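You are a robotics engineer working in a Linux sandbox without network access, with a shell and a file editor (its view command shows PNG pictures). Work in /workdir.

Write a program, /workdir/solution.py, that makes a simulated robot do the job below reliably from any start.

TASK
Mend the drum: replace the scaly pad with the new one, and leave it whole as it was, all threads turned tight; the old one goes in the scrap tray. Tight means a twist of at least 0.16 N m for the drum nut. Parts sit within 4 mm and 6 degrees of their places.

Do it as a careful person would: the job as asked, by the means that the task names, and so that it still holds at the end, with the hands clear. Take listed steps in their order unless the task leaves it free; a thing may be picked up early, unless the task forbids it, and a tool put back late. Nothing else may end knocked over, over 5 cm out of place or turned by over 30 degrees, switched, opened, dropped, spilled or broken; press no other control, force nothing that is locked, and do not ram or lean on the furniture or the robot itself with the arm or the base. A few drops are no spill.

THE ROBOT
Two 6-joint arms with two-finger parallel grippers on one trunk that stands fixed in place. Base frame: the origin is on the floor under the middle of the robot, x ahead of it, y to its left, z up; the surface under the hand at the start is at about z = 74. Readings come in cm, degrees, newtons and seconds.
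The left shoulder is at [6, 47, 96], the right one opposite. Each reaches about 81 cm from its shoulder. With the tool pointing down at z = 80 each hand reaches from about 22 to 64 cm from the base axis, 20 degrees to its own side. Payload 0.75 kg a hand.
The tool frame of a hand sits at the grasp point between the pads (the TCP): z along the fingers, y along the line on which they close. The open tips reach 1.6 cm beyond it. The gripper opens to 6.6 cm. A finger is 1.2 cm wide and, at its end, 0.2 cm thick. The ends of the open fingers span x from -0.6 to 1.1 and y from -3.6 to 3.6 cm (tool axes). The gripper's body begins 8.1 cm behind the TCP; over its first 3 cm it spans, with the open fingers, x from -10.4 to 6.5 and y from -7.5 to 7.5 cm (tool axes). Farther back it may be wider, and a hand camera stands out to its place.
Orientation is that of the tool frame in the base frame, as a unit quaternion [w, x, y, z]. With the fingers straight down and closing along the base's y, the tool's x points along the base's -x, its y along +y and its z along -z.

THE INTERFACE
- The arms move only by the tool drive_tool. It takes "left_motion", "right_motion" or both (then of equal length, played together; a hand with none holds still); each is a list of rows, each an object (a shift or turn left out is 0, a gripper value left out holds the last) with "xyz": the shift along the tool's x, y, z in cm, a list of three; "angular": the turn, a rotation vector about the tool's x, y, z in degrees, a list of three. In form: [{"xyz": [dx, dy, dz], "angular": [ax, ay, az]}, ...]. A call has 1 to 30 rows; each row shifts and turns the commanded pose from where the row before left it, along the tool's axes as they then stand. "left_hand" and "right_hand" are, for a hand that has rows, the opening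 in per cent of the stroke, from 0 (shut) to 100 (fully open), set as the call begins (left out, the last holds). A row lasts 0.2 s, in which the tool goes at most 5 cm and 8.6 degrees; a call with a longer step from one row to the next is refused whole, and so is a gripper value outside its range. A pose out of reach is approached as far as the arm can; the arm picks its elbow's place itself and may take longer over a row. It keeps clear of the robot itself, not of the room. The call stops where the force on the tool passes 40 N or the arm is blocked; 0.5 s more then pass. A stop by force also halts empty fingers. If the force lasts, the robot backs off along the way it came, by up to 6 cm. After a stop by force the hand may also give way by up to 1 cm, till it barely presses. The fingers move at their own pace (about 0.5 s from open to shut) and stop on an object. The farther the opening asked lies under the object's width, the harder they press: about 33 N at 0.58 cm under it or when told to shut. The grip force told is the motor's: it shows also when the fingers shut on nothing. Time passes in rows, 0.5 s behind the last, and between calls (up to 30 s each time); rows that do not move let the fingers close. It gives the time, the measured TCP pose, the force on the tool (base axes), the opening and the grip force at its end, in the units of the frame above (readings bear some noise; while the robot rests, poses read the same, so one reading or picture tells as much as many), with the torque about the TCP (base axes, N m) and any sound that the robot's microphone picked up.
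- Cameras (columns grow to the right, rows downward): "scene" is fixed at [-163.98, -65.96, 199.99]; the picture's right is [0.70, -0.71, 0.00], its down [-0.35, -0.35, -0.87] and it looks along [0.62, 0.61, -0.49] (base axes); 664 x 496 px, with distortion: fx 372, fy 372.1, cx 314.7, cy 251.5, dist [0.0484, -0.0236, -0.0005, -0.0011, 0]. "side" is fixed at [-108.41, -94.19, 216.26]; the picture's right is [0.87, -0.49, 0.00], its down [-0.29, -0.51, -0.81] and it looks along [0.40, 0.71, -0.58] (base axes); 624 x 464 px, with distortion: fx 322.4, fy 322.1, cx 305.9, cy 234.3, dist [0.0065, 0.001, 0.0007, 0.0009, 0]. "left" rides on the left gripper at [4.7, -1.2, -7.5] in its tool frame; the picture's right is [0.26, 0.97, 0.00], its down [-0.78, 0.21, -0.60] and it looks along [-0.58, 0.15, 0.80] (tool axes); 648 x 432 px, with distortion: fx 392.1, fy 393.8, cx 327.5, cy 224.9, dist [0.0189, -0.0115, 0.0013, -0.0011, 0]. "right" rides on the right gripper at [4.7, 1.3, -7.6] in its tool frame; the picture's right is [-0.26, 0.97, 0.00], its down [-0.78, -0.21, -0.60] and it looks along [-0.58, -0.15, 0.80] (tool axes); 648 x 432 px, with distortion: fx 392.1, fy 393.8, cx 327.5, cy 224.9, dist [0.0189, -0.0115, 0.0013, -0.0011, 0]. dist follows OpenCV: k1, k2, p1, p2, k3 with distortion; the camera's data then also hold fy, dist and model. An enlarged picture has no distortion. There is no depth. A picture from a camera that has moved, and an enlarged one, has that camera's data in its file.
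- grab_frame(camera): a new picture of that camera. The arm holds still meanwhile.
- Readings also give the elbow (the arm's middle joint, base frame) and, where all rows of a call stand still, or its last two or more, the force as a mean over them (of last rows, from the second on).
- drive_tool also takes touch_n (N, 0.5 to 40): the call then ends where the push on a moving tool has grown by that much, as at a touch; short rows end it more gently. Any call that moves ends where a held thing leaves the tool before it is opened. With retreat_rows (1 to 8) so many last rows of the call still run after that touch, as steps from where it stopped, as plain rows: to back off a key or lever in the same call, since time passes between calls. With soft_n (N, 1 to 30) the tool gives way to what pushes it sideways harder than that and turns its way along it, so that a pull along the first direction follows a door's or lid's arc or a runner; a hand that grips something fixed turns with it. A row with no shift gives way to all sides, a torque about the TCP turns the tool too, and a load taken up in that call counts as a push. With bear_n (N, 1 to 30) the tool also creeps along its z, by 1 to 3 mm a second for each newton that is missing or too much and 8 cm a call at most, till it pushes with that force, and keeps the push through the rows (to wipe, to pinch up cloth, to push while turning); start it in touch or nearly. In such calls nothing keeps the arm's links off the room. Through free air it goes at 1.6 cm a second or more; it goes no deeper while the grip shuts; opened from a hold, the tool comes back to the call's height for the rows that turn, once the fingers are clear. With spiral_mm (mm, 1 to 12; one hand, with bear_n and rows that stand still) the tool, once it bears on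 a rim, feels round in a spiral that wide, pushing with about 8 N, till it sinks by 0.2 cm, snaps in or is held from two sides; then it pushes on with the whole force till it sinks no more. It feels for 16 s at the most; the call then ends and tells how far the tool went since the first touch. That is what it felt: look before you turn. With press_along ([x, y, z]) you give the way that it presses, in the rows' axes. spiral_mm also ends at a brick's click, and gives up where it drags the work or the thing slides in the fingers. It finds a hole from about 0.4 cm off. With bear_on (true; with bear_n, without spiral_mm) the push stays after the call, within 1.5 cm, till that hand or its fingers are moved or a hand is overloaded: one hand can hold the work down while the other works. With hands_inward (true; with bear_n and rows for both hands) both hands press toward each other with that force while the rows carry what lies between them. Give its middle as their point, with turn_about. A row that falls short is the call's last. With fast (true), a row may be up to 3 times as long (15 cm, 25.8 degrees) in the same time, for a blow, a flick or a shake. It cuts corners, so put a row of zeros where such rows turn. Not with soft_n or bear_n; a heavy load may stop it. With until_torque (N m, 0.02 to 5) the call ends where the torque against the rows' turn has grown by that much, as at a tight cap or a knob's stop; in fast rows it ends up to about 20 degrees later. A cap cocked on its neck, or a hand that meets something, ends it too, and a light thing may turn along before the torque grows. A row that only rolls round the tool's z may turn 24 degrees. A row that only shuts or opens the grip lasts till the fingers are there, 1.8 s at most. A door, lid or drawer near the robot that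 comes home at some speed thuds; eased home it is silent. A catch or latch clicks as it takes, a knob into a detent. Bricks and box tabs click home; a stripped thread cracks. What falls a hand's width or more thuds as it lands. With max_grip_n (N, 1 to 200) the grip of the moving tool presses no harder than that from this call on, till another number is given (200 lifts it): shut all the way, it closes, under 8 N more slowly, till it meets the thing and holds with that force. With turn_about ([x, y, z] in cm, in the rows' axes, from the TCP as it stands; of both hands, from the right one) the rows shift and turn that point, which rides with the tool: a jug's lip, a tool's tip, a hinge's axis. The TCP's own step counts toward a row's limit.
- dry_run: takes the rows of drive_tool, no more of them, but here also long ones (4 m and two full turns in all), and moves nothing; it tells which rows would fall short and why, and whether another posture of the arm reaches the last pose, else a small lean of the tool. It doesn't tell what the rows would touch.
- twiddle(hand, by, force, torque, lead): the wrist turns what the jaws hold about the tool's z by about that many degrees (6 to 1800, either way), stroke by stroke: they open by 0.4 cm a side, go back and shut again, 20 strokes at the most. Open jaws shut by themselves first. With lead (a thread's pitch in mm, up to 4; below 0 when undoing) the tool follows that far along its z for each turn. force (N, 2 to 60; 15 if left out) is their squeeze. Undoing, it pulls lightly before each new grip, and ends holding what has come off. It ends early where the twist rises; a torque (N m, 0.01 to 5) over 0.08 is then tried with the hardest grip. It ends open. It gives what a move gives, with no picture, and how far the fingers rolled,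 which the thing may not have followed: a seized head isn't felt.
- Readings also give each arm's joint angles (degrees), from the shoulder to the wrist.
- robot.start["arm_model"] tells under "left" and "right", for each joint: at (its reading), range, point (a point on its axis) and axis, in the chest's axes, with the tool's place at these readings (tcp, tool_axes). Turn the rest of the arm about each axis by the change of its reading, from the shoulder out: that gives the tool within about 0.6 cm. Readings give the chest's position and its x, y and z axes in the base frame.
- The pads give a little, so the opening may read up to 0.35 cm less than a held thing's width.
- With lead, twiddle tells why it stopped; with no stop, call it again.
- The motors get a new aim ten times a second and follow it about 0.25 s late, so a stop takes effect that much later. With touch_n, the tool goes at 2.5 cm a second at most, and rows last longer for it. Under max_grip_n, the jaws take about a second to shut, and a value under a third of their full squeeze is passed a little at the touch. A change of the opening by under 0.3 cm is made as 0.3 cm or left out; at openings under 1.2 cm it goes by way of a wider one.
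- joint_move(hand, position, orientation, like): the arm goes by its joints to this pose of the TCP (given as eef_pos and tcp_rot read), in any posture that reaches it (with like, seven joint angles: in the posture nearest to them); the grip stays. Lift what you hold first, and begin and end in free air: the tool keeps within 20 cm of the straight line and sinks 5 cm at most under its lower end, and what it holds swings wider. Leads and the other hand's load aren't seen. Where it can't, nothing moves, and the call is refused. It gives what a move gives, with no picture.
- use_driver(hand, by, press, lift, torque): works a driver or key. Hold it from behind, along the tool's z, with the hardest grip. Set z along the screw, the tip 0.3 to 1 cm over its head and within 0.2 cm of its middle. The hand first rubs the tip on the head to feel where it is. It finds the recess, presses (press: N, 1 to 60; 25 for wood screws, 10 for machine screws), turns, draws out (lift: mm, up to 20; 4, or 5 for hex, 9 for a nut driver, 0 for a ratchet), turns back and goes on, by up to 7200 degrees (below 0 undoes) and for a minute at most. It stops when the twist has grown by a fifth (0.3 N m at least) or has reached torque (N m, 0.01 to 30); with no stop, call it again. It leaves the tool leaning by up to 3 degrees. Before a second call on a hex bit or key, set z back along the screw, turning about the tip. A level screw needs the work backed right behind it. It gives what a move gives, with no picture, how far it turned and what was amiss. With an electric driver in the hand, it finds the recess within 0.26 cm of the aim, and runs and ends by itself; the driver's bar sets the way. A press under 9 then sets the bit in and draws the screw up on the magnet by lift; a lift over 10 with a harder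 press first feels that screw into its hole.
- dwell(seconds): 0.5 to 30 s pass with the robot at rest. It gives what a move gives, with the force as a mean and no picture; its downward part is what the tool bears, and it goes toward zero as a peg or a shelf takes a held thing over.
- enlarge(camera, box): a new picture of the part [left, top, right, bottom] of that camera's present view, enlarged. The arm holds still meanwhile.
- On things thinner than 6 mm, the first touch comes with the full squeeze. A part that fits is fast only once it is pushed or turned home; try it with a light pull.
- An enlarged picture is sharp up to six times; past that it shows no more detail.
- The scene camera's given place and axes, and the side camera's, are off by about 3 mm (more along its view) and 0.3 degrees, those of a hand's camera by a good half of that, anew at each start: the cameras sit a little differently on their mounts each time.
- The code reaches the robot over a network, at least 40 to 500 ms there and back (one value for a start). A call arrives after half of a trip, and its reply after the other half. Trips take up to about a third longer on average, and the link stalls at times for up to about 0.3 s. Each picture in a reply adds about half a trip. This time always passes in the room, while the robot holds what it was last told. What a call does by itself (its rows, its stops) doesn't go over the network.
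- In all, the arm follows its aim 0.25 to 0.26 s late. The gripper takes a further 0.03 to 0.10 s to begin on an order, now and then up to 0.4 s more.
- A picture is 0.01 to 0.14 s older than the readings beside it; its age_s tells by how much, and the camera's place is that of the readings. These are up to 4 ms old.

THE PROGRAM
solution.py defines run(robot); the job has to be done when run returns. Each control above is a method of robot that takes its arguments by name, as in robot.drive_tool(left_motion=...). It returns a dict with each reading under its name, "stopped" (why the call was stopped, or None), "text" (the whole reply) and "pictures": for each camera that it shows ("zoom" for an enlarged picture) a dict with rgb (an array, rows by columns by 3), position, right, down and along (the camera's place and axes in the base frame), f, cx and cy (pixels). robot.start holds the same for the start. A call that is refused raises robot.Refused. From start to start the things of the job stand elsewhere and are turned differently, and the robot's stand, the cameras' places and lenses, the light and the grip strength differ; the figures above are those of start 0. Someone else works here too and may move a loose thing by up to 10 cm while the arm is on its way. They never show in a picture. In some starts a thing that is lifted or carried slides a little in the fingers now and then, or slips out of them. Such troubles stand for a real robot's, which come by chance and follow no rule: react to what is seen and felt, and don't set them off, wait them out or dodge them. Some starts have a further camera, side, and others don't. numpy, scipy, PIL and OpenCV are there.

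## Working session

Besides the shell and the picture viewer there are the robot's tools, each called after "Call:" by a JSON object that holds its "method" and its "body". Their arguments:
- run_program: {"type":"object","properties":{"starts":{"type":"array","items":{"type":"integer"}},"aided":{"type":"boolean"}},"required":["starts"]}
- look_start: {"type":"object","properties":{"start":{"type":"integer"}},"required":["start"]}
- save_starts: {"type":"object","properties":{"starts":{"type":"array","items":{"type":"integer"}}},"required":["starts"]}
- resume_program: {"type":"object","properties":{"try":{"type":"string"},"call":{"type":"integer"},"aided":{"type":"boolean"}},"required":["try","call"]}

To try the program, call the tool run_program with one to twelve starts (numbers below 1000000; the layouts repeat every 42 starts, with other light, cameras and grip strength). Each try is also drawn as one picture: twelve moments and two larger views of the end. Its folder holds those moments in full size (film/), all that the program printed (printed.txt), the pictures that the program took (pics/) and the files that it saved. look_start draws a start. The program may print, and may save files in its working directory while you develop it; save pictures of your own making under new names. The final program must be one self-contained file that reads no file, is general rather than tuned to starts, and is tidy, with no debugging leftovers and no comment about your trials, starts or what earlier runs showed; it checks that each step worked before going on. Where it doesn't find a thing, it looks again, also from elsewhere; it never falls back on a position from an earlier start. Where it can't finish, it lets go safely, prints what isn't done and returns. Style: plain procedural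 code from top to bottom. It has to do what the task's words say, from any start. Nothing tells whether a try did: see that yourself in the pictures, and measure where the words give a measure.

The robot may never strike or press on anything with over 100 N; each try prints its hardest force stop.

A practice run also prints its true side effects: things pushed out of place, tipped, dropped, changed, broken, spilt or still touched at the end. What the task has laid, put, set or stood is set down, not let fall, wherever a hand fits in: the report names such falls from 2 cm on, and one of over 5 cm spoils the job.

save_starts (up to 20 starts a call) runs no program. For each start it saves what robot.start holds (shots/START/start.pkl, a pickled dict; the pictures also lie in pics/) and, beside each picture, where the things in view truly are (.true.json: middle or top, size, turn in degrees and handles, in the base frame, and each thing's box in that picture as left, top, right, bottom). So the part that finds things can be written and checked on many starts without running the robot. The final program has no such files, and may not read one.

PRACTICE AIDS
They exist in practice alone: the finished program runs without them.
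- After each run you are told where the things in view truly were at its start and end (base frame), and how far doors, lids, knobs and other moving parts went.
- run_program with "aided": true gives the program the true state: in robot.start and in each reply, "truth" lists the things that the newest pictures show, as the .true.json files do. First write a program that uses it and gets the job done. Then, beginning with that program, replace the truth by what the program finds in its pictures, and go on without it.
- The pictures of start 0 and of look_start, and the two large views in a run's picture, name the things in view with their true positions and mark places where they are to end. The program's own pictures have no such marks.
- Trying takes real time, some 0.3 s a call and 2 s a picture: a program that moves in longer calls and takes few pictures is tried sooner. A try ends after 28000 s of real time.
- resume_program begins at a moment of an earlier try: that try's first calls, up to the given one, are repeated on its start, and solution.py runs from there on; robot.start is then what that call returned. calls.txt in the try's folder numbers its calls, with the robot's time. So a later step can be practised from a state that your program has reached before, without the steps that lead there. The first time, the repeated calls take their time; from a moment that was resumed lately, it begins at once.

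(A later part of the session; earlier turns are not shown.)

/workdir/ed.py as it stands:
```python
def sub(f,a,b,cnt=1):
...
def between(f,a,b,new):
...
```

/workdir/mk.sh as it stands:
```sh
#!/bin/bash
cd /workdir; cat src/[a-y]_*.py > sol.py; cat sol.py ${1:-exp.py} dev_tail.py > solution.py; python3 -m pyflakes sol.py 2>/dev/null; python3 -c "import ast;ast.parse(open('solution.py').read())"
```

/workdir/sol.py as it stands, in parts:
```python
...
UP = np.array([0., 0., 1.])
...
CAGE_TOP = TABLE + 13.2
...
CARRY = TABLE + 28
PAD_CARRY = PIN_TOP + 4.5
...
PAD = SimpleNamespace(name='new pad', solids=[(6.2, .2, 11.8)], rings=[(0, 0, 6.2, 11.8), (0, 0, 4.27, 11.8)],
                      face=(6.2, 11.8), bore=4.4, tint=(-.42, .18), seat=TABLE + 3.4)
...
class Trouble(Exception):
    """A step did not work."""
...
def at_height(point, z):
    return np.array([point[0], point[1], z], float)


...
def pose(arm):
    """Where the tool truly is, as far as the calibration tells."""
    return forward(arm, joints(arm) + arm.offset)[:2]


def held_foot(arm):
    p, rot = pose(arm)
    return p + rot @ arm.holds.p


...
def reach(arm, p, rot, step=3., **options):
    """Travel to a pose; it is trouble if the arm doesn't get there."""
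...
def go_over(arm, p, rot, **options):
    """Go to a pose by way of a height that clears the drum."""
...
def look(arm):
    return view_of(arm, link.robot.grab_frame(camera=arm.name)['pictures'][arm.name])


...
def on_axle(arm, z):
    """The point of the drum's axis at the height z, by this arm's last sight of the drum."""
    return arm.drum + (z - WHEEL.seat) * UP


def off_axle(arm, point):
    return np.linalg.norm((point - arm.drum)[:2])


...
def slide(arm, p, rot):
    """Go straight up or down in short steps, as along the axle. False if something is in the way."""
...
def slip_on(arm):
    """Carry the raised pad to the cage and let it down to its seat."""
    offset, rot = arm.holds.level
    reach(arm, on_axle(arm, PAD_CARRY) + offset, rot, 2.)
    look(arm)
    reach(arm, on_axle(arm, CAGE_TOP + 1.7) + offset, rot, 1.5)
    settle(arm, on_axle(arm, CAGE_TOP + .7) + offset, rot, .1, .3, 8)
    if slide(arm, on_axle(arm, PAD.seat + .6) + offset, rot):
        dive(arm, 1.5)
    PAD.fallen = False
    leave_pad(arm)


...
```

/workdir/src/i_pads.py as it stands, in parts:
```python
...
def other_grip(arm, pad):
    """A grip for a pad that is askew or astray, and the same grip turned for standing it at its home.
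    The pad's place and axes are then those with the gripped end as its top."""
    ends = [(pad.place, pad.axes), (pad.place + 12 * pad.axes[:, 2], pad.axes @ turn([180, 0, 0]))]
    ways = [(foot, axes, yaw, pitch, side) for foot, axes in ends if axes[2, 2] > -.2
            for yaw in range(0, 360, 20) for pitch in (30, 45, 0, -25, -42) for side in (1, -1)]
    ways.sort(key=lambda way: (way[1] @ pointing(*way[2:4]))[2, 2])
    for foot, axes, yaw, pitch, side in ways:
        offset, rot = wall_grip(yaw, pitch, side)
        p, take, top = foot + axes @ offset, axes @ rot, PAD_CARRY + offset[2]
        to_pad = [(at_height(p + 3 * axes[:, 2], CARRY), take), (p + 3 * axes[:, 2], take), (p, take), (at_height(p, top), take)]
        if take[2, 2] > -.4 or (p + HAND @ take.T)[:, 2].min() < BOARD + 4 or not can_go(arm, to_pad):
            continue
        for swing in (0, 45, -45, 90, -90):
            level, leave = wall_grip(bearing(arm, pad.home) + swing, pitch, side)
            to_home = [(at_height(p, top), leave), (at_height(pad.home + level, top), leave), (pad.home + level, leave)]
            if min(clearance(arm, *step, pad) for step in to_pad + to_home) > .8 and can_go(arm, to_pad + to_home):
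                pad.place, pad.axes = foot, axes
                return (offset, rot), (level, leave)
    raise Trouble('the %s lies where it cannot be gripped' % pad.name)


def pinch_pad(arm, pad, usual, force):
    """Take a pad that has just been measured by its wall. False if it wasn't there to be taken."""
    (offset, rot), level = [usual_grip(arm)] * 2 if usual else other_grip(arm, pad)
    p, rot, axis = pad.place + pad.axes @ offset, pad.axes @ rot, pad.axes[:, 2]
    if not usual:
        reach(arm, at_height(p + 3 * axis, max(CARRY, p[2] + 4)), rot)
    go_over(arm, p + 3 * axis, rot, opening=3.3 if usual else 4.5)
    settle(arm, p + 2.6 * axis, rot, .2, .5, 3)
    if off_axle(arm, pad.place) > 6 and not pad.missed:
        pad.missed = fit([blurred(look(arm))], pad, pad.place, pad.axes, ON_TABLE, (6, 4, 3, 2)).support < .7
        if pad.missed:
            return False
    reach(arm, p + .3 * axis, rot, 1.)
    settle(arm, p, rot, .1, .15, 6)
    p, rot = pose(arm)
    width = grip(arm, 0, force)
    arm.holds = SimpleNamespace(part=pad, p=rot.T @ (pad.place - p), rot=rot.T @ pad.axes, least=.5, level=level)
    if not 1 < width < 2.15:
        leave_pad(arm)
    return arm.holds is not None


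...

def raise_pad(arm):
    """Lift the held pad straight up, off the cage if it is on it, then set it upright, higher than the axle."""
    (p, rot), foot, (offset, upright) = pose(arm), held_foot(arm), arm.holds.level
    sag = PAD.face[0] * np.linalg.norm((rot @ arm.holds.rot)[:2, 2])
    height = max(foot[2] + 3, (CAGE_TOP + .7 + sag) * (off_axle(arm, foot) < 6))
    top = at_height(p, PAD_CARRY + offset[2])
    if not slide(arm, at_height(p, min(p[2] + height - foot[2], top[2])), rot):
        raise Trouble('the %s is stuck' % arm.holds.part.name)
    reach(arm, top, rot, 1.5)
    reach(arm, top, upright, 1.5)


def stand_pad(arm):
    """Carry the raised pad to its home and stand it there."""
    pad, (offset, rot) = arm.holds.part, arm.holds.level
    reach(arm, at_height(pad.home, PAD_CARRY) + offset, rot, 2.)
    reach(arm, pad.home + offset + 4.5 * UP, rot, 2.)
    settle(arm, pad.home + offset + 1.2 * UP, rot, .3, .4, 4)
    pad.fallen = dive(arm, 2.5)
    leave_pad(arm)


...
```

View /workdir/tmp/m.png

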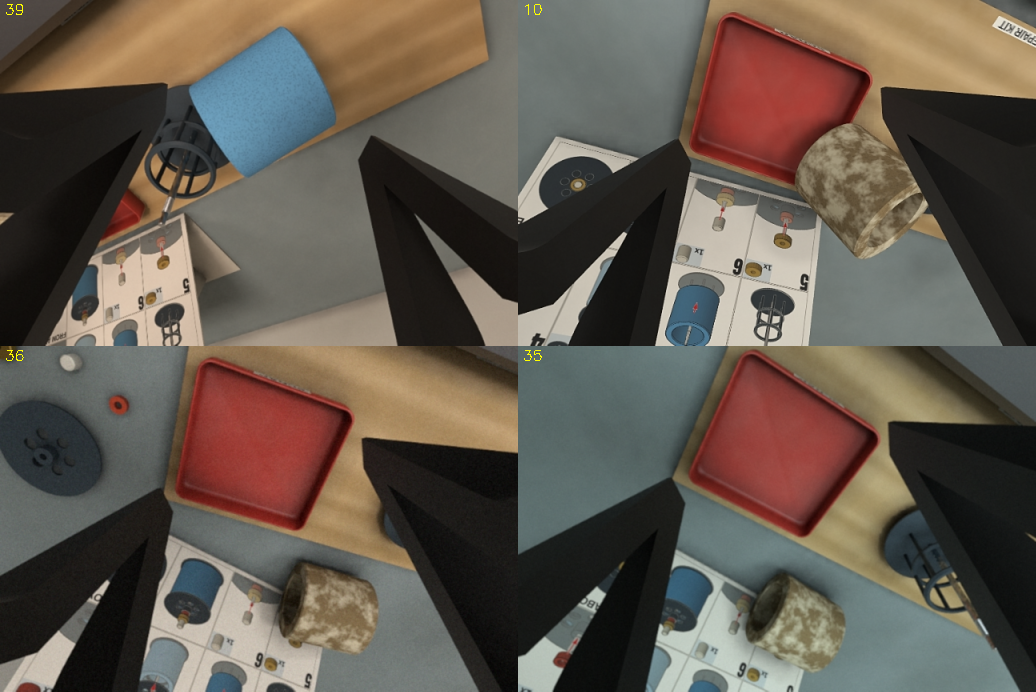

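```bash
cd /workdir; python3 - <<'E'
from ed import *
f='src/i_pads.py'
sub(f,"if axes[2, 2] > -.2\n","if axes[2, 2] > -.35\n")
sub(f,"""        p, take, top = foot + axes @ offset, axes @ rot, PAD_CARRY + offset[2]
        to_pad = [(at_height(p + 3 * axes[:, 2], CARRY), take), (p + 3 * axes[:, 2], take), (p, take), (at_height(p, top), take)]
""","""        p, take, top = foot + axes @ offset, axes @ rot, PAD_CARRY + offset[2]
        before, after = p + 3 * axes[:, 2], at_height(p, top) if off_axle(arm, foot) < 6 else p + 7 * UP
        to_pad = [(before + 7 * UP, take), (before, take), (p, take), (after, take)]
""")
sub(f,"""    if not usual:
        reach(arm, at_height(p + 3 * axis, max(CARRY, p[2] + 4)), rot)
    go_over(arm, p + 3 * axis, rot, opening=3.3 if usual else 4.5)
""","""    if usual:
        go_over(arm, p + 3 * axis, rot, opening=3.3)
    else:
        reach(arm, p + 3 * axis + 7 * UP, rot)
        reach(arm, p + 3 * axis, rot, opening=4.5)
""")
between(f,"def raise_pad","def stand_pad",'''def raise_pad(arm):
    """Lift the held pad straight up, off the cage if it is on it, then set it upright, higher than the axle."""
    (p, rot), foot, (offset, upright) = pose(arm), held_foot(arm), arm.holds.level
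    top, clear = at_height(p, PAD_CARRY + offset[2]), p + 7 * UP
    if off_axle(arm, foot) < 6:
        sag = PAD.face[0] * np.linalg.norm((rot @ arm.holds.rot)[:2, 2])
        if not slide(arm, at_height(p, min(p[2] + max(3, CAGE_TOP + .7 + sag - foot[2]), top[2])), rot):
            raise Trouble('the %s is stuck' % arm.holds.part.name)
        clear = top
    reach(arm, clear, rot, 1.)
    reach(arm, top, upright, 1.5)


''')
E
sed -n '/^def raise_pad/,/^def slip_on/p' src/i_pads.py; cat ed.py; cat src/c_eye.py
```

```text
def raise_pad(arm):
    """Lift the held pad straight up, off the cage if it is on it, then set it upright, higher than the axle."""
    (p, rot), foot, (offset, upright) = pose(arm), held_foot(arm), arm.holds.level
    sag = PAD.face[0] * np.linalg.norm((rot @ arm.holds.rot)[:2, 2])
    height = max(foot[2] + 3, (CAGE_TOP + .7 + sag) * (off_axle(arm, foot) < 6))
    top = at_height(p, PAD_CARRY + offset[2])
    if not slide(arm, at_height(p, min(p[2] + height - foot[2], top[2])), rot):
        raise Trouble('the %s is stuck' % arm.holds.part.name)
    reach(arm, top, rot, 1.5)
    reach(arm, top, upright, 1.5)


def stand_pad(arm):
    """Carry the raised pad to its home and stand it there."""
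    pad, (offset, rot) = arm.holds.part, arm.holds.level
    reach(arm, at_height(pad.home, PAD_CARRY) + offset, rot, 2.)
    reach(arm, pad.home + offset + 4.5 * UP, rot, 2.)
    settle(arm, pad.home + offset + 1.2 * UP, rot, .3, .4, 4)
    pad.fallen = dive(arm, 2.5)
    leave_pad(arm)


def slip_on(arm):
def sub(f,a,b,cnt=1):
    f='/workdir/src/'+f+('' if f.endswith('.py') else '.py'); s=open(f).read(); assert a in s,(f,a); open(f,'w').write(s.replace(a,b,cnt))
def between(f,a,b,new):
    f='/workdir/src/'+f+('' if f.endswith('.py') else '.py'); s=open(f).read(); i=s.index(a); j=s.index(b,i) if b else len(s); open(f,'w').write(s[:i]+new+s[j:])

# ---------------------------------------------------------------- pictures

def camera_axes(picture):
    return Rotation.from_matrix(np.stack([picture['right'], picture['down'], picture['along']], 1)).as_matrix()


def project(view, points):
    local = (points - view.eye) @ view.axes
    depth = np.maximum(local[..., 2], .5)
    x, y = local[..., 0] / depth, local[..., 1] / depth
    k1, k2, p1, p2, k3 = view.dist
    r2 = np.minimum(x * x + y * y, 1.5)
    gain = 1 + r2 * (k1 + r2 * (k2 + r2 * k3))
    x, y = x * gain + 2 * p1 * x * y + p2 * (r2 + 2 * x * x), y * gain + p1 * (r2 + 2 * y * y) + 2 * p2 * x * y
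    return np.stack([x, y], -1) * view.focal + view.centre


def new_view(picture, eye, axes):
    image = 16 * np.sqrt(picture['rgb'].astype(np.float32))
    slope = np.linalg.norm(cv2.Sobel(cv2.GaussianBlur(image, (0, 0), 1.), cv2.CV_32F, 1, 0) / 8, axis=2)
    covered = np.ones(image.shape[:2], np.uint8)
    covered[3:-3, 3:-3] = 0
    return SimpleNamespace(image=image, grain=max(.5, float(np.median(slope))), covered=covered, eye=eye, axes=axes,
                           focal=np.array([picture['f'], picture.get('fy', picture['f'])]),
                           centre=np.array([picture['cx'], picture['cy']]), dist=picture.get('dist', np.zeros(5)))


def cover(view, points, margin):
    """Mark the part of the picture that lies behind a convex body."""
    hull = cv2.convexHull(np.clip(project(view, points), -5000, 5000).astype(np.int32))
    cv2.fillConvexPoly(view.covered, hull, 1)
    cv2.polylines(view.covered, [hull], True, 1, 2 * margin)


def finger_edges(arm):
    closed = (STROKE - link.now[arm.name + '_opening']) / 2
    return (FINGERS + np.array([[[0, closed, 0]], [[0, -closed, 0]]])) * [1, -arm.side, 1]


def view_of(arm, picture):
    p, rot = pose(arm)
    view = new_view(picture, p + rot @ arm.eye, rot @ arm.eye_axes)
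    view.q, view.tcp, view.rot = joints(arm), p, rot
    for finger in finger_edges(arm):
        ends = [finger[1] + 3.5 * (finger[0] - finger[1]), finger[2] + 2.6 * (finger[3] - finger[2])]
        cover(view, p + np.vstack([finger, ends]) @ rot.T, 4)
    return view


def look(arm):
    return view_of(arm, link.robot.grab_frame(camera=arm.name)['pictures'][arm.name])


def blurred(view):
    """The view at a third of its size, for things that are too near to match their model to the pixel."""
    small = SimpleNamespace(**vars(view))
    small.image = cv2.resize(view.image, None, fx=1 / 3, fy=1 / 3, interpolation=cv2.INTER_AREA)
    small.covered = np.uint8(cv2.resize(255 * view.covered, small.image.shape[1::-1], interpolation=cv2.INTER_AREA) > 0)
    small.focal, small.centre = view.focal / 3, (view.centre - 1) / 3
    return small


def zoom(arm, view, point, radius):
    """An enlarged view of what lies within radius of a point."""
    half = radius * view.focal[0] / np.linalg.norm(point - view.eye) * np.array([1.5, 1])
    middle = np.clip(project(view, point), half, view.image.shape[1::-1] - half)
    box = np.r_[middle - half, middle + half].astype(int).tolist()
    return view_of(arm, link.robot.enlarge(camera=arm.name, box=box)['pictures']['zoom'])


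def sample(image, pixels, mode=cv2.INTER_LINEAR):
    pixels = pixels.astype(np.float32)
    return cv2.remap(image, pixels[..., 0], pixels[..., 1], mode, borderMode=cv2.BORDER_REPLICATE)


def find_edges(view, points, tangents, window):
    """Look for an edge across each model point. Gives how far off it is (pixels), how clear it is,
    and how that distance changes as the point moves."""
    pixels = project(view, points)
    along = project(view, points + .01 * tangents) - pixels
    along /= np.linalg.norm(along, axis=1)[:, None] + 1e-12
    normal = along[:, ::-1] * [1, -1]
    rate = np.stack([((project(view, points + .01 * e) - pixels) * normal).sum(1) * 100 for e in np.eye(3)], 1)
    steps = np.arange(-window - 2, window + 2.01, .5)
    lines = pixels[:, None] + steps[None, :, None] * normal[:, None]
    profile = sum(sample(view.image, lines + shift * along[:, None]) for shift in (-1.5, 0, 1.5)) / 3
    slope = 2 * np.linalg.norm(gaussian_filter1d(profile, 1.6, axis=1, order=1), axis=2)
    peak = np.zeros(slope.shape, bool)
    peak[:, 3:-3] = (slope[:, 3:-3] >= slope[:, 2:-4]) & (slope[:, 3:-3] > slope[:, 4:-2])
    peak &= sample(view.covered, lines, cv2.INTER_NEAREST) == 0
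    score = peak * np.minimum(slope, 12 * view.grain + .2 * slope) * np.exp(-.5 * (steps / (.7 * window)) ** 2)
    row, best = np.arange(len(points)), np.clip(score.argmax(1), 1, len(steps) - 2)
    before, top, after = slope[row, best - 1], slope[row, best], slope[row, best + 1]
    distance = steps[best] + .25 * np.clip((before - after) / np.minimum(before - 2 * top + after, -1e-6), -1, 1)
    return distance, peak[row, best] * top / view.grain, rate


def robust_step(rates, distances, weights, scale, stiffness, pull):
    """Least-squares step in which outliers count for little; stiffness draws it toward pull."""
    x = np.zeros(rates.shape[1])
    for spread in (2 * scale, 1.5 * scale, scale, scale, scale, scale):
        w = weights / (1 + ((rates @ x - distances) / spread) ** 2) / max(scale, 1) ** 2
        x = np.linalg.solve(rates.T @ (w[:, None] * rates) + stiffness, rates.T @ (w * distances) + stiffness @ pull)
    return x


def calibrate_camera(arm, picture):
    """Find the camera's place on the hand from the edges of the open fingers. False if they aren't found."""
    arm.eye_axes = read_pose(arm)[1].T @ camera_axes(picture)
    mount = MOUNT * [1, -arm.side, 1]
    view = new_view(picture, mount, arm.eye_axes)
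    points, tangents = [], []
    for finger in finger_edges(arm):
        for a, b, count, end in zip(finger[:-1], finger[1:], (12, 6, 12), (.12, .2, .12)):
            points += [a + t * (b - a) for t in np.linspace(end, 1 - end, count)]
            tangents += [b - a] * count
    best = -1
    for seed in np.vstack([np.zeros(3), .35 * np.eye(3), -.35 * np.eye(3)]):
        view.eye = mount + seed
        for window in (20, 16, 10, 5, 3):
            distance, clear, rate = find_edges(view, np.array(points), np.array(tangents), window)
            view.eye = view.eye + robust_step(-rate, distance, 1. * (clear > 3), window / 5, 2 * np.eye(3), mount - view.eye)
        support = np.mean((np.abs(distance) < 1) & (clear > 3))
        if support > best:
            best, arm.eye = support, view.eye
        if best > .9:
            break
    return best > .65


def find_fingers(arm):
    """Calibrate the hand's camera, against further backgrounds if the fingers don't stand out."""
    p, rot = pose(arm)
    for swing in (20, -20, 40, -40, 0):
        if calibrate_camera(arm, link.robot.grab_frame(camera=arm.name)['pictures'][arm.name]):
            return
        reach(arm, p, turn(swing * UP) @ rot, opening=STROKE)
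    raise Trouble('the fingers of the %s hand are not seen' % arm.name)


# ---------------------------------------------------------------- finding round parts

def circle(x, y, radius, z, count):
    angles = np.linspace(0, 2 * np.pi, count, endpoint=False)
    outward = np.stack([np.cos(angles), np.sin(angles), np.zeros(count)], 1)
    return radius * outward + [x, y, z], outward


def hidden(points, eye, solids):
    """Which of the points lie behind or inside one of the cylinders."""
    ray = eye - points
    a, b = (ray[:, :2] ** 2).sum(1), (points[:, :2] * ray[:, :2]).sum(1)
    result = np.zeros(len(points), bool)
    for radius, low, high in solids:
        square = b * b - a * ((points[:, :2] ** 2).sum(1) - (radius - .03) ** 2)
        root = np.sqrt(np.maximum(square, 0))
        t0, t1 = (low + .02 - points[:, 2]) / ray[:, 2], (high - .02 - points[:, 2]) / ray[:, 2]
        enter = np.maximum(np.maximum((-b - root) / a, np.minimum(t0, t1)), 0)
        leave = np.minimum(np.minimum((-b + root) / a, np.maximum(t0, t1)), 1)
        result |= (square > 0) & (enter < leave)
    return result


def outline(shape, eye, focal):
    """Points and tangents along the edges of a shape that can be seen from eye."""
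    per_cm = .18 * focal / np.linalg.norm(eye - [0, 0, shape.solids[0][2]])
    points, tangents = [], []
    rims = [(ring, 0) for ring in shape.rings]
    for radius, low, high in shape.solids:
        if (0, 0, radius, high) not in shape.rings:
            rims.append(((0, 0, radius, high), -1 if eye[2] > high else 1))
        rims.append(((0, 0, radius, low), 1 if eye[2] > low else -1))
        count = int((high - low) * per_cm * np.hypot(*eye[:2]) / np.linalg.norm(eye - [0, 0, high]))
        if count > 1 and np.hypot(*eye[:2]) > 1.3 * radius:
            for side in (-1, 1):
                angle = np.degrees(np.arctan2(eye[1], eye[0]) + side * np.arccos(radius / np.hypot(*eye[:2])))
                points.append(radius * heading(angle) + np.linspace(low, high, count + 2)[1:-1, None] * UP)
                tangents.append(np.tile(UP, (count, 1)))
    for ring, half in rims:
        rim, outward = circle(*ring, int(np.clip(2 * np.pi * ring[2] * per_cm, 12, 130)))
        keep = half * ((eye - rim) * outward).sum(1) >= 0
        points.append(rim[keep])
        tangents.append(np.cross(UP, outward[keep]))
    points, tangents = np.vstack(points), np.vstack(tangents)
    keep = ~hidden(points, eye, shape.solids + getattr(shape, 'screens', []))
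    return points[keep], tangents[keep]


def measure(view, shape, p, rot, window):
    points, tangents = outline(shape, np.linalg.solve(rot, view.eye - p), view.focal[0])
    points, tangents = points @ rot.T, tangents @ rot.T
    keep = sample(view.covered, project(view, p + points)[None], cv2.INTER_NEAREST)[0] == 0
    if not keep.any():
        return np.zeros(0), np.zeros(0), np.zeros((0, 6)), len(keep)
    distance, clear, rate = find_edges(view, p + points[keep], tangents[keep], window)
    return distance, clear, np.hstack([rate, np.radians(np.cross(points[keep], rate))]), len(keep)


def fit(views, shape, p, rot=UPRIGHT, play=ON_TABLE, windows=(8, 5, 3, 2)):
    """Draw a shape onto the edges in the views. play tells how far it may be off along, and turned
    about, the camera's level direction of sight, its side and the vertical. The result holds the
    shape's foot and axes, the share of its outline that is in view, and the share of that on edges."""
    side = np.cross(UP, views[0].rot[:, 1])
    frame = np.kron(np.eye(2), turn([0, 0, np.degrees(np.arctan2(side[1], side[0]))]))
    stiffness = frame @ np.diag(.6 / np.array(play) ** 2) @ frame.T
    total = np.zeros(6)
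    for window in tuple(windows) + (None,):
        distance, clear, rate, count = zip(*[measure(view, shape, p, rot, window or 4) for view in views])
        distance, clear, rate = np.concatenate(distance), np.concatenate(clear), np.vstack(rate)
        if window:
            x = robust_step(rate, distance, np.clip((clear - 2) / 3, 0, 1), window / 4, stiffness, -total)
            p, rot, total = p + x[:3], turn(x[3:]) @ rot, total + x
    on_edge = (np.abs(distance) < 1) & (clear > 3)
    return SimpleNamespace(p=p, rot=rot, seen=len(distance) / sum(count), support=on_edge.sum() / max(len(distance), 20),
                           merit=2 * on_edge.sum() - len(distance))


def fit_wheel(view, shape, foot, play, windows):
    """Fit the wheel by its rim, turn it till its holes match those in the picture, then fit the whole shape."""
    level = play if play is UNKNOWN else play[:3] + (.05, .05, 10)
    rim = fit([view], SimpleNamespace(solids=shape.solids[:1], rings=[]), foot, UPRIGHT, level, windows)
    holes = SimpleNamespace(solids=shape.solids[:1], rings=HOLES, screens=shape.solids + getattr(shape, 'screens', []))
    scores = []
    for angle in range(0, 60, 3):
        distance, clear = measure(view, holes, rim.p, rim.rot @ turn([0, 0, angle]), 4)[:2]
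        scores.append((np.clip(clear - 2, 0, 6) * np.exp(-distance ** 2 / 8)).sum())
    found = fit([view], holes, rim.p, rim.rot @ turn([0, 0, 3 * np.argmax(scores)]), level, (6, 4))
    return fit([view], shape, found.p, found.rot, play, (4, 3, 2, 2))


def plan(view, centre, half, cell):
    """The picture as a map of the level plane through centre: places, colours and what isn't covered."""
    steps = np.arange(-half, half + cell / 2, cell)
    places = centre + np.stack(np.meshgrid(steps, steps, [0], indexing='xy'), -1)[:, :, 0]
    pixels = project(view, places)
    blur = .4 * cell * view.focal[0] / np.linalg.norm(centre - view.eye)
    return (places, sample(cv2.GaussianBlur(view.image, (0, 0), max(blur, .5)), pixels),
            sample(view.covered, pixels, cv2.INTER_NEAREST) == 0)


def tint(colours):
    return 2 * np.log((colours[..., [0, 2]] + 4) / (colours[..., 1:2] + 4))


def spot(view, part, foot, radius):
    """The likeliest places of a part's foot within radius of foot, by its round face and its colour."""
    size, height = part.face
    cell = size / 10
    places, colours, free = plan(view, foot + height * UP, radius + 1.4 * size, cell)
    gx, gy = cv2.Sobel(colours, cv2.CV_32F, 1, 0) / 8, cv2.Sobel(colours, cv2.CV_32F, 0, 1) / 8
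    inner = cv2.erode(free.astype(np.float32), np.ones((3, 3)))
    weight = inner / ((gx * gx + gy * gy).sum(2) + (4 * view.grain) ** 2)
    x, y = np.meshgrid(np.arange(-13., 14), np.arange(-13., 14))
    ring = np.exp(-.5 * (np.hypot(x, y) - 10) ** 2) / (x * x + y * y + 1e-9)

    def gather(image, kernel):
        return cv2.filter2D(image.astype(np.float32), -1, kernel, borderType=cv2.BORDER_CONSTANT)

    whole = ring * (x * x + y * y)
    edge = gather((gx * gx - gy * gy).sum(2) * weight, ring * (x * x - y * y))
    edge += gather(2 * (gx * gy).sum(2) * weight, ring * 2 * x * y)
    edge /= .7 * gather(inner, whole) + .3 * whole.sum()
    disc = 1. * (np.hypot(x, y) < 9.3) * (np.hypot(x, y) >= 10 * part.bore / size)
    alike = np.exp(-.5 * ((tint(colours) - part.tint) ** 2).sum(2) / .22 ** 2)
    score = edge * gather(alike * free, disc) / (.7 * gather(free, disc) + .3 * disc.sum())
    score *= np.linalg.norm(places[..., :2] - foot[:2], axis=2) <= radius
    peaks = (score == cv2.dilate(score, np.ones((7, 7)))) & (score > max(.03, .5 * score.max()))
    return (places[peaks] - height * UP)[np.argsort(-score[peaks])[:3]]


def locate(view, part, foot, radius, play=ON_TABLE, shape=None):
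    """Find an upright part whose foot is within radius of the given place, or give None."""
    shape = shape or part
    pixels = part.face[0] * view.focal[0] / np.linalg.norm(foot + part.face[1] * UP - view.eye)
    windows = [w for w in (20, 14, 9, 6, 4) if w < max(pixels / 6, 5)]
    best = None
    for rise in (0, -.6, .6):
        for place in spot(view, part, foot + rise * max(play[2], .6) * UP, radius):
            if part is WHEEL:
                found = fit_wheel(view, shape, place, play, windows)
            else:
                found = fit([view], shape, place, UPRIGHT, play, windows + [3, 2])
            if found.seen > .3 and found.support > (best.support if best else FAIR):
                best = found
        if best and best.support > GOOD:
            break
    return best


def refit(view, shape, p, rot, play, shifts):
    """Fit a shape where it is expected, and if that is poor, also from each of the shifted places."""
    best = fit([view], shape, p, rot, play, (6, 4, 3, 2))
    if best.support < GOOD:
        for shift in shifts:
            found = fit([view], shape, p + shift, rot, play, (5, 3, 2))
            if found.seen > .3 and found.support > best.support + .02:
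                best = found
    return best if best.support > FAIR else None


def has_colour(view, part, foot):
    """Whether the picture shows a part's colour where that part would be if it stood at foot."""
    size, height = part.face
    face = foot + circle(0, 0, .6 * size + .4 * part.bore, height / 2, 24)[0]
    return np.mean(np.linalg.norm(tint(sample(view.image, project(view, face)[None])) - part.tint, axis=2) < .42) > .7


def stack(seated, loose):
    """The wheel, the axle and the seated parts as one shape. Loose parts only hide what lies behind them."""
    shape = SimpleNamespace(solids=list(WHEEL.solids), rings=list(WHEEL.rings), screens=[])
    for part in seated:
        rise = part.seat - WHEEL.seat
        shape.solids += [(radius, low + rise, high + rise) for radius, low, high in part.solids]
        shape.rings += [(x, y, radius, z + rise) for x, y, radius, z in part.rings[:1]]
    for part in loose:
        rise = part.seat - WHEEL.seat
        shape.screens.append((part.face[0] + .2, rise, rise + part.face[1] + (NUT_RUN if part is NUT else .2)))
    if BUSH not in seated:
        shape.solids.append((.3, PIN_TOP - 1.6 - WHEEL.seat, PIN_TOP - .1 - WHEEL.seat))
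    return shapeTraceback (most recent call last):
  File "<stdin>", line 3, in <module>
  File "/workdir/ed.py", line 2, in sub
    f='/workdir/src/'+f+('' if f.endswith('.py') else '.py'); s=open(f).read(); assert a in s,(f,a); open(f,'w').write(s.replace(a,b,cnt))
                                                                ~~~~^^^
FileNotFoundError: [Errno 2] No such file or directory: '/workdir/src/src/i_pads.py'
```

```bash
cd /workdir; python3 - <<'E'
from ed import *
f='i_pads'
sub(f,"if axes[2, 2] > -.2\n","if axes[2, 2] > -.35\n")
sub(f,"""        p, take, top = foot + axes @ offset, axes @ rot, PAD_CARRY + offset[2]
        to_pad = [(at_height(p + 3 * axes[:, 2], CARRY), take), (p + 3 * axes[:, 2], take), (p, take), (at_height(p, top), take)]
""","""        p, take, top = foot + axes @ offset, axes @ rot, PAD_CARRY + offset[2]
        before, after = p + 3 * axes[:, 2], at_height(p, top) if off_axle(arm, foot) < 6 else p + 7 * UP
        to_pad = [(before + 7 * UP, take), (before, take), (p, take), (after, take)]
""")
sub(f,"""    if not usual:
        reach(arm, at_height(p + 3 * axis, max(CARRY, p[2] + 4)), rot)
    go_over(arm, p + 3 * axis, rot, opening=3.3 if usual else 4.5)
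""","""    if usual:
        go_over(arm, p + 3 * axis, rot, opening=3.3)
    else:
        reach(arm, p + 3 * axis + 7 * UP, rot)
        reach(arm, p + 3 * axis, rot, opening=4.5)
""")
between(f,"def raise_pad","def stand_pad",'''def raise_pad(arm):
    """Lift the held pad straight up, off the cage if it is on it, then set it upright, higher than the axle."""
    (p, rot), foot, (offset, upright) = pose(arm), held_foot(arm), arm.holds.level
    top, clear = at_height(p, PAD_CARRY + offset[2]), p + 7 * UP
    if off_axle(arm, foot) < 6:
        sag = PAD.face[0] * np.linalg.norm((rot @ arm.holds.rot)[:2, 2])
        if not slide(arm, at_height(p, min(p[2] + max(3, CAGE_TOP + .7 + sag - foot[2]), top[2])), rot):
            raise Trouble('the %s is stuck' % arm.holds.part.name)
        clear = top
    reach(arm, clear, rot, 1.)
    reach(arm, top, upright, 1.5)


''')
sub(f,"    look(arm)\n    reach(arm, on_axle(arm, CAGE_TOP + 1.7)","    reach(arm, on_axle(arm, CAGE_TOP + 1.7)")
E
./mk.sh exp2.py
```

```text
(no output)
```

Call:
{"method": "run_program", "body": {"starts": [35,39,36,10,51,52,53,54], "aided": true}}

```text
start 35: the program ran to its end; ended at 690 s after 367 calls; force stops 0; side effects: dr pad old was dropped, not set down; picture: runs/047_start35/film.png
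truly, at the start (base frame, cm): new pad middle [33.9, 37.5, 81.2], turned 37.0 degrees; end wheel middle [36.5, 9.0, 90.0], turned -90.0 degrees; thrust collar middle [36.5, 9.0, 91.9], turned -90.0 degrees; drum nut middle [36.5, 9.0, 93.1], turned -90.0 degrees; scaly pad middle [36.5, 9.0, 83.4], turned -90.0 degrees; scrap top [36.0, -17.5, 75.6], turned -90.0 degrees; drum cage middle [36.5, 9.0, 85.5], turned -90.0 degrees; scrap tray middle [36.0, -17.5, 76.9], turned -90.0 degrees; drum kit board middle [32.0, 9.0, 75.5], turned -90.0 degrees
truly, at the end (base frame, cm): new pad middle [33.9, 37.5, 81.2], turned 37.0 degrees; end wheel middle [48.7, 61.3, 75.4], turned -14.0 degrees; scaly pad middle [58.0, -2.2, 80.1], turned 3.0 degrees; scrap top [36.0, -17.5, 75.6], turned -90.0 degrees; scrap tray middle [36.0, -17.5, 76.9], turned -90.0 degrees; drum cage middle [36.5, 9.0, 85.5], turned -90.0 degrees
Mishap: the drum nut slipped out of the fingers
Mishap: the drum nut slipped out of the fingers
INJECT old 4/14 call 333 [58.0, -2.2, 80.1] 90
Mishap: the scaly pad slipped out of the fingers
Mishap: the scaly pad lies where it cannot be gripped
Mishap: the scaly pad lies where it cannot be gripped
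Mishap: the scaly pad lies where it cannot be gripped
Mishap: the scaly pad lies where it cannot be gripped
Stopped, as the scaly pad lies where it cannot be gripped.
Not done: put the scaly pad into the tray; fit the new pad; put back the end wheel; put back the thrust collar; put back the drum nut; tighten the drum nut; put back the axle bush
calls 367 clock 689.5 cpu 30

start 39: the program ran to its end; ended at 575 s after 367 calls; force stops 0; side effects: none; picture: runs/047_start39/film.png
truly, at the start (base frame, cm): new pad middle [37.9, 23.4, 81.2], turned 66.0 degrees; end wheel middle [36.5, 4.0, 90.0], turned -90.0 degrees; thrust collar middle [36.5, 4.0, 91.9], turned -90.0 degrees; drum nut middle [36.5, 4.0, 93.1], turned -90.0 degrees; axle bush middle [36.5, 4.0, 95.0], turned -90.0 degrees; scaly pad middle [36.5, 4.0, 83.4], turned -90.0 degrees; scrap top [36.0, -22.5, 75.6], turned -90.0 degrees; drum cage middle [36.5, 4.0, 85.5], turned -90.0 degrees; drum kit board middle [32.0, 4.0, 75.5], turned -90.0 degrees; scrap tray middle [36.0, -22.5, 76.9], turned -90.0 degrees
truly, at the end (base frame, cm): new pad middle [88.2, 11.7, 80.2], turned 173.0 degrees; end wheel middle [48.9, 55.1, 75.4], turned -20.0 degrees; scaly pad middle [35.6, -22.7, 81.6], turned -174.0 degrees; scrap top [36.0, -22.7, 75.6], turned -90.0 degrees; drum leaflet middle [59.3, -30.4, 87.3], turned -90.0 degrees; drum cage middle [36.5, 4.0, 85.5], turned -89.0 degrees; scrap tray middle [36.0, -22.7, 76.9], turned -90.0 degrees; drum kit board middle [32.0, 4.0, 75.5], turned -90.0 degrees
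INJECT old 5/14 call 299 [37.0, -7.4, 82.4] 13
Mishap: the scaly pad slipped out of the fingers
INJECT new 7/10 call 349 [78.9, 12.8, 80.2] 90
Mishap: the new pad slipped out of the fingers
Mishap: the new pad was not found
Mishap: the new pad was not found
Mishap: the new pad was not found
Mishap: the new pad was not found
Stopped, as the new pad was not found.
Not done: fit the new pad; put back the end wheel; put back the thrust collar; put back the drum nut; tighten the drum nut; put back the axle bush
calls 367 clock 574.8 cpu 16

start 36: the program ran to its end; ended at 492 s after 347 calls; force stops 0; side effects: dr pad old was dropped, not set down; picture: runs/047_start36/film.png
truly, at the start (base frame, cm): new pad middle [37.0, 29.6, 81.2], turned 82.0 degrees; end wheel middle [36.5, -1.0, 90.0], turned -90.0 degrees; drum nut middle [36.5, -1.0, 93.1], turned -90.0 degrees; scaly pad middle [36.5, -1.0, 83.4], turned -90.0 degrees; scrap top [36.0, -27.5, 75.6], turned -90.0 degrees; drum cage middle [36.5, -1.0, 85.5], turned -90.0 degrees; drum kit board middle [32.0, -1.0, 75.5], turned -90.0 degrees; scrap tray middle [36.0, -27.5, 76.9], turned -90.0 degrees
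truly, at the end (base frame, cm): new pad middle [37.0, 29.6, 81.2], turned 82.0 degrees; end wheel middle [45.8, -54.3, 75.4], turned -155.0 degrees; thrust collar middle [35.8, -46.4, 74.5], turned -144.0 degrees; drum nut middle [33.4, -59.8, 74.7], turned -61.0 degrees; axle bush middle [33.3, -52.0, 74.9], turned -158.0 degrees; scaly pad middle [57.2, -4.0, 80.1], turned 18.0 degrees; scrap top [36.0, -27.5, 75.6], turned -90.0 degrees; scrap tray middle [36.0, -27.5, 76.9], turned -90.0 degrees; drum cage middle [36.5, -1.0, 85.5], turned -88.0 degrees; drum kit board middle [32.0, -1.0, 75.5], turned -90.0 degrees
Mishap: the scaly pad slipped out of the fingers
INJECT old 3/14 call 319 [57.2, -4.0, 80.1] 90
Mishap: the scaly pad slipped out of the fingers
Mishap: the scaly pad lies where it cannot be gripped
Mishap: the scaly pad lies where it cannot be gripped
Mishap: the scaly pad lies where it cannot be gripped
Stopped, as the scaly pad lies where it cannot be gripped.
Not done: put the scaly pad into the tray; fit the new pad; put back the end wheel; put back the thrust collar; put back the drum nut; tighten the drum nut; put back the axle bush
calls 347 clock 492.1 cpu 18

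start 10: the program ran to its end; ended at 498 s after 333 calls; force stops 0; side effects: dr pad old was dropped, not set down; picture: runs/047_start10/film.png
truly, at the start (base frame, cm): new pad middle [38.6, 21.9, 81.2], turned 40.0 degrees; end wheel middle [41.5, 4.0, 90.0], turned -90.0 degrees; scaly pad middle [41.5, 4.0, 83.4], turned -90.0 degrees; scrap top [41.0, -22.5, 75.6], turned -90.0 degrees; drum cage middle [41.5, 4.0, 85.5], turned -90.0 degrees; drum kit board middle [37.0, 4.0, 75.5], turned -90.0 degrees; scrap tray middle [41.0, -22.5, 76.9], turned -90.0 degrees
truly, at the end (base frame, cm): new pad middle [38.6, 21.9, 81.2], turned 40.0 degrees; end wheel middle [49.5, 57.6, 75.4], turned -22.0 degrees; scaly pad middle [54.8, -2.6, 81.0], turned -30.0 degrees; scrap top [41.0, -22.5, 75.6], turned -90.0 degrees; scrap tray middle [41.0, -22.5, 76.9], turned -90.0 degrees; drum cage middle [41.5, 4.0, 85.5], turned -90.0 degrees; drum leaflet middle [65.6, -29.5, 87.3], turned -87.0 degrees
INJECT old 8/14 call 301 [54.8, -2.6, 81.0] 99
Mishap: the scaly pad slipped out of the fingers
Mishap: the scaly pad lies where it cannot be gripped
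Mishap: the scaly pad lies where it cannot be gripped
Mishap: the scaly pad lies where it cannot be gripped
Mishap: the scaly pad lies where it cannot be gripped
Stopped, as the scaly pad lies where it cannot be gripped.
Not done: put the scaly pad into the tray; fit the new pad; put back the end wheel; put back the thrust collar; put back the drum nut; tighten the drum nut; put back the axle bush
calls 333 clock 498.1 cpu 24

start 51: the program ran to its end; ended at 653 s after 391 calls; force stops 0; side effects: dr pad old was dropped, not set down; picture: runs/047_start51/film.png
truly, at the start (base frame, cm): new pad middle [41.8, 25.8, 81.2], turned -63.0 degrees; end wheel middle [36.5, -1.0, 90.0], turned -90.0 degrees; thrust collar middle [36.5, -1.0, 91.9], turned -90.0 degrees; drum nut middle [36.5, -1.0, 93.1], turned -90.0 degrees; axle bush middle [36.5, -1.0, 95.0], turned -90.0 degrees; scaly pad middle [36.5, -1.0, 83.4], turned -90.0 degrees; scrap top [36.0, -27.5, 75.6], turned -90.0 degrees; drum cage middle [36.5, -1.0, 85.5], turned -90.0 degrees; scrap tray middle [36.0, -27.5, 76.9], turned -90.0 degrees; drum kit board middle [32.0, -1.0, 75.5], turned -90.0 degrees; drum leaflet middle [66.3, -26.7, 87.3], turned -90.0 degrees
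truly, at the end (base frame, cm): new pad middle [41.8, 25.8, 81.2], turned -63.0 degrees; end wheel middle [47.6, -54.6, 75.4], turned -155.0 degrees; thrust collar middle [38.0, -46.2, 74.5], turned -143.0 degrees; drum nut middle [35.1, -59.9, 74.7], turned -62.0 degrees; axle bush middle [35.4, -52.6, 74.9], turned -157.0 degrees; scaly pad middle [24.7, -11.9, 81.3], turned -14.0 degrees; scrap top [37.3, -28.0, 75.6], turned -94.0 degrees; scrap tray middle [37.3, -28.0, 76.9], turned -94.0 degrees; drum cage middle [36.6, -1.0, 85.5], turned -90.0 degrees
INJECT old 4/14 call 299 [25.3, -11.6, 82.2] 80
Mishap: the scaly pad slipped out of the fingers
Mishap: the scaly pad was not found
Mishap: the scaly pad was not found
Mishap: the scaly pad lies where it cannot be gripped
Mishap: the scaly pad lies where it cannot be gripped
Stopped, as the scaly pad lies where it cannot be gripped.
Not done: put the scaly pad into the tray; fit the new pad; put back the end wheel; put back the thrust collar; put back the drum nut; tighten the drum nut; put back the axle bush
calls 391 clock 652.9 cpu 101

start 52: the program ran to its end; ended at 1042 s after 804 calls; force stops 0; side effects: none; picture: runs/047_start52/film.png
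truly, at the start (base frame, cm): new pad middle [38.6, 21.9, 81.2], turned 40.0 degrees; end wheel middle [41.5, 4.0, 90.0], turned -90.0 degrees; thrust collar middle [41.5, 4.0, 91.9], turned -90.0 degrees; drum nut middle [41.5, 4.0, 93.1], turned -90.0 degrees; axle bush middle [41.5, 4.0, 95.0], turned -90.0 degrees; scaly pad middle [41.5, 4.0, 83.4], turned -90.0 degrees; scrap top [41.0, -22.5, 75.6], turned -90.0 degrees; drum cage middle [41.5, 4.0, 85.5], turned -90.0 degrees; drum kit board middle [37.0, 4.0, 75.5], turned -90.0 degrees; scrap tray middle [41.0, -22.5, 76.9], turned -90.0 degrees
truly, at the end (base frame, cm): new pad middle [41.5, 4.0, 83.4], turned -34.0 degrees; end wheel middle [41.6, 4.0, 90.0], turned -92.0 degrees; drum nut middle [41.5, 4.0, 93.1], turned 29.0 degrees; axle bush middle [41.5, 4.0, 95.0], turned -91.0 degrees; scaly pad middle [40.8, -22.8, 81.6], turned -145.0 degrees; scrap top [41.0, -22.5, 75.6], turned -90.0 degrees; scrap tray middle [41.0, -22.5, 76.9], turned -90.0 degrees; drum leaflet middle [65.6, -29.4, 87.3], turned -87.0 degrees; drum cage middle [41.5, 4.0, 85.5], turned -93.0 degrees
INJECT old 1/14 call 299 [45.7, -6.2, 82.4] 167
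Mishap: the scaly pad slipped out of the fingers
INJECT new 4/10 call 351 [43.9, 25.4, 81.3] 90
Mishap: the new pad slipped out of the fingers
The drum is mended.
calls 804 clock 1041.5 cpu 27

start 53: the program ran to its end; ended at 1199 s after 841 calls; force stops 0; side effects: none; picture: runs/047_start53/film.png
truly, at the start (base frame, cm): new pad middle [38.8, 20.0, 81.2], turned -168.0 degrees; end wheel middle [36.5, -1.0, 90.0], turned -90.0 degrees; thrust collar middle [36.5, -1.0, 91.9], turned -90.0 degrees; drum nut middle [36.5, -1.0, 93.1], turned -90.0 degrees; axle bush middle [36.5, -1.0, 95.0], turned -90.0 degrees; scaly pad middle [36.5, -1.0, 83.4], turned -90.0 degrees; scrap top [36.0, -27.5, 75.6], turned -90.0 degrees; drum cage middle [36.5, -1.0, 85.5], turned -90.0 degrees; drum kit board middle [32.0, -1.0, 75.5], turned -90.0 degrees; scrap tray middle [36.0, -27.5, 76.9], turned -90.0 degrees
truly, at the end (base frame, cm): new pad middle [36.6, -1.0, 83.4], turned 159.0 degrees; end wheel middle [36.6, -0.9, 90.0], turned -91.0 degrees; scaly pad middle [35.8, -27.6, 81.6], turned -49.0 degrees; scrap top [36.1, -27.4, 75.6], turned -90.0 degrees; scrap tray middle [36.1, -27.4, 76.9], turned -90.0 degrees; drum leaflet middle [65.4, -27.1, 87.3], turned -84.0 degrees
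Mishap: the drum nut slipped out of the fingers
Mishap: the drum nut slipped out of the fingers
INJECT old 6/14 call 350 [37.4, -12.2, 83.0] 20
Mishap: the scaly pad slipped out of the fingers
INJECT new 7/11 call 408 [44.0, 11.9, 81.3] 90
Mishap: the new pad slipped out of the fingers
The drum is mended.
calls 841 clock 1198.9 cpu 29

start 54: the program ran to its end; ended at 1291 s after 831 calls; force stops 0; side effects: dr pad old was dropped, not set down; picture: runs/047_start54/film.png
truly, at the start (base frame, cm): new pad middle [44.6, 23.4, 81.2], turned 95.0 degrees; end wheel middle [41.5, 4.0, 90.0], turned -90.0 degrees; scaly pad middle [41.5, 4.0, 83.4], turned -90.0 degrees; scrap top [41.0, -22.5, 75.6], turned -90.0 degrees; drum cage middle [41.5, 4.0, 85.5], turned -90.0 degrees; scrap tray middle [41.0, -22.5, 76.9], turned -90.0 degrees; drum kit board middle [37.0, 4.0, 75.5], turned -90.0 degrees
truly, at the end (base frame, cm): new pad middle [41.3, 4.4, 83.4], turned 93.0 degrees; end wheel middle [41.3, 4.5, 90.0], turned -75.0 degrees; thrust collar middle [41.3, 4.5, 91.9], turned -75.0 degrees; drum nut middle [41.4, 4.5, 93.1], turned -170.0 degrees; axle bush middle [41.4, 4.5, 95.0], turned -91.0 degrees; scaly pad middle [41.2, -22.3, 81.6], turned -132.0 degrees; scrap top [41.0, -22.1, 75.6], turned -90.0 degrees; scrap tray middle [41.0, -22.1, 76.9], turned -90.0 degrees; drum cage middle [41.4, 4.5, 85.5], turned -92.0 degrees
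Mishap: the drum nut slipped out of the fingers
Mishap: the drum nut slipped out of the fingers
INJECT old 12/14 call 345 [43.3, -23.4, 81.6] 0
Mishap: the scaly pad slipped out of the fingers
INJECT new 1/10 call 415 [44.5, 22.6, 81.2] 0
Mishap: the new pad slipped out of the fingers
The drum is mended.
calls 831 clock 1290.7 cpu 24
```

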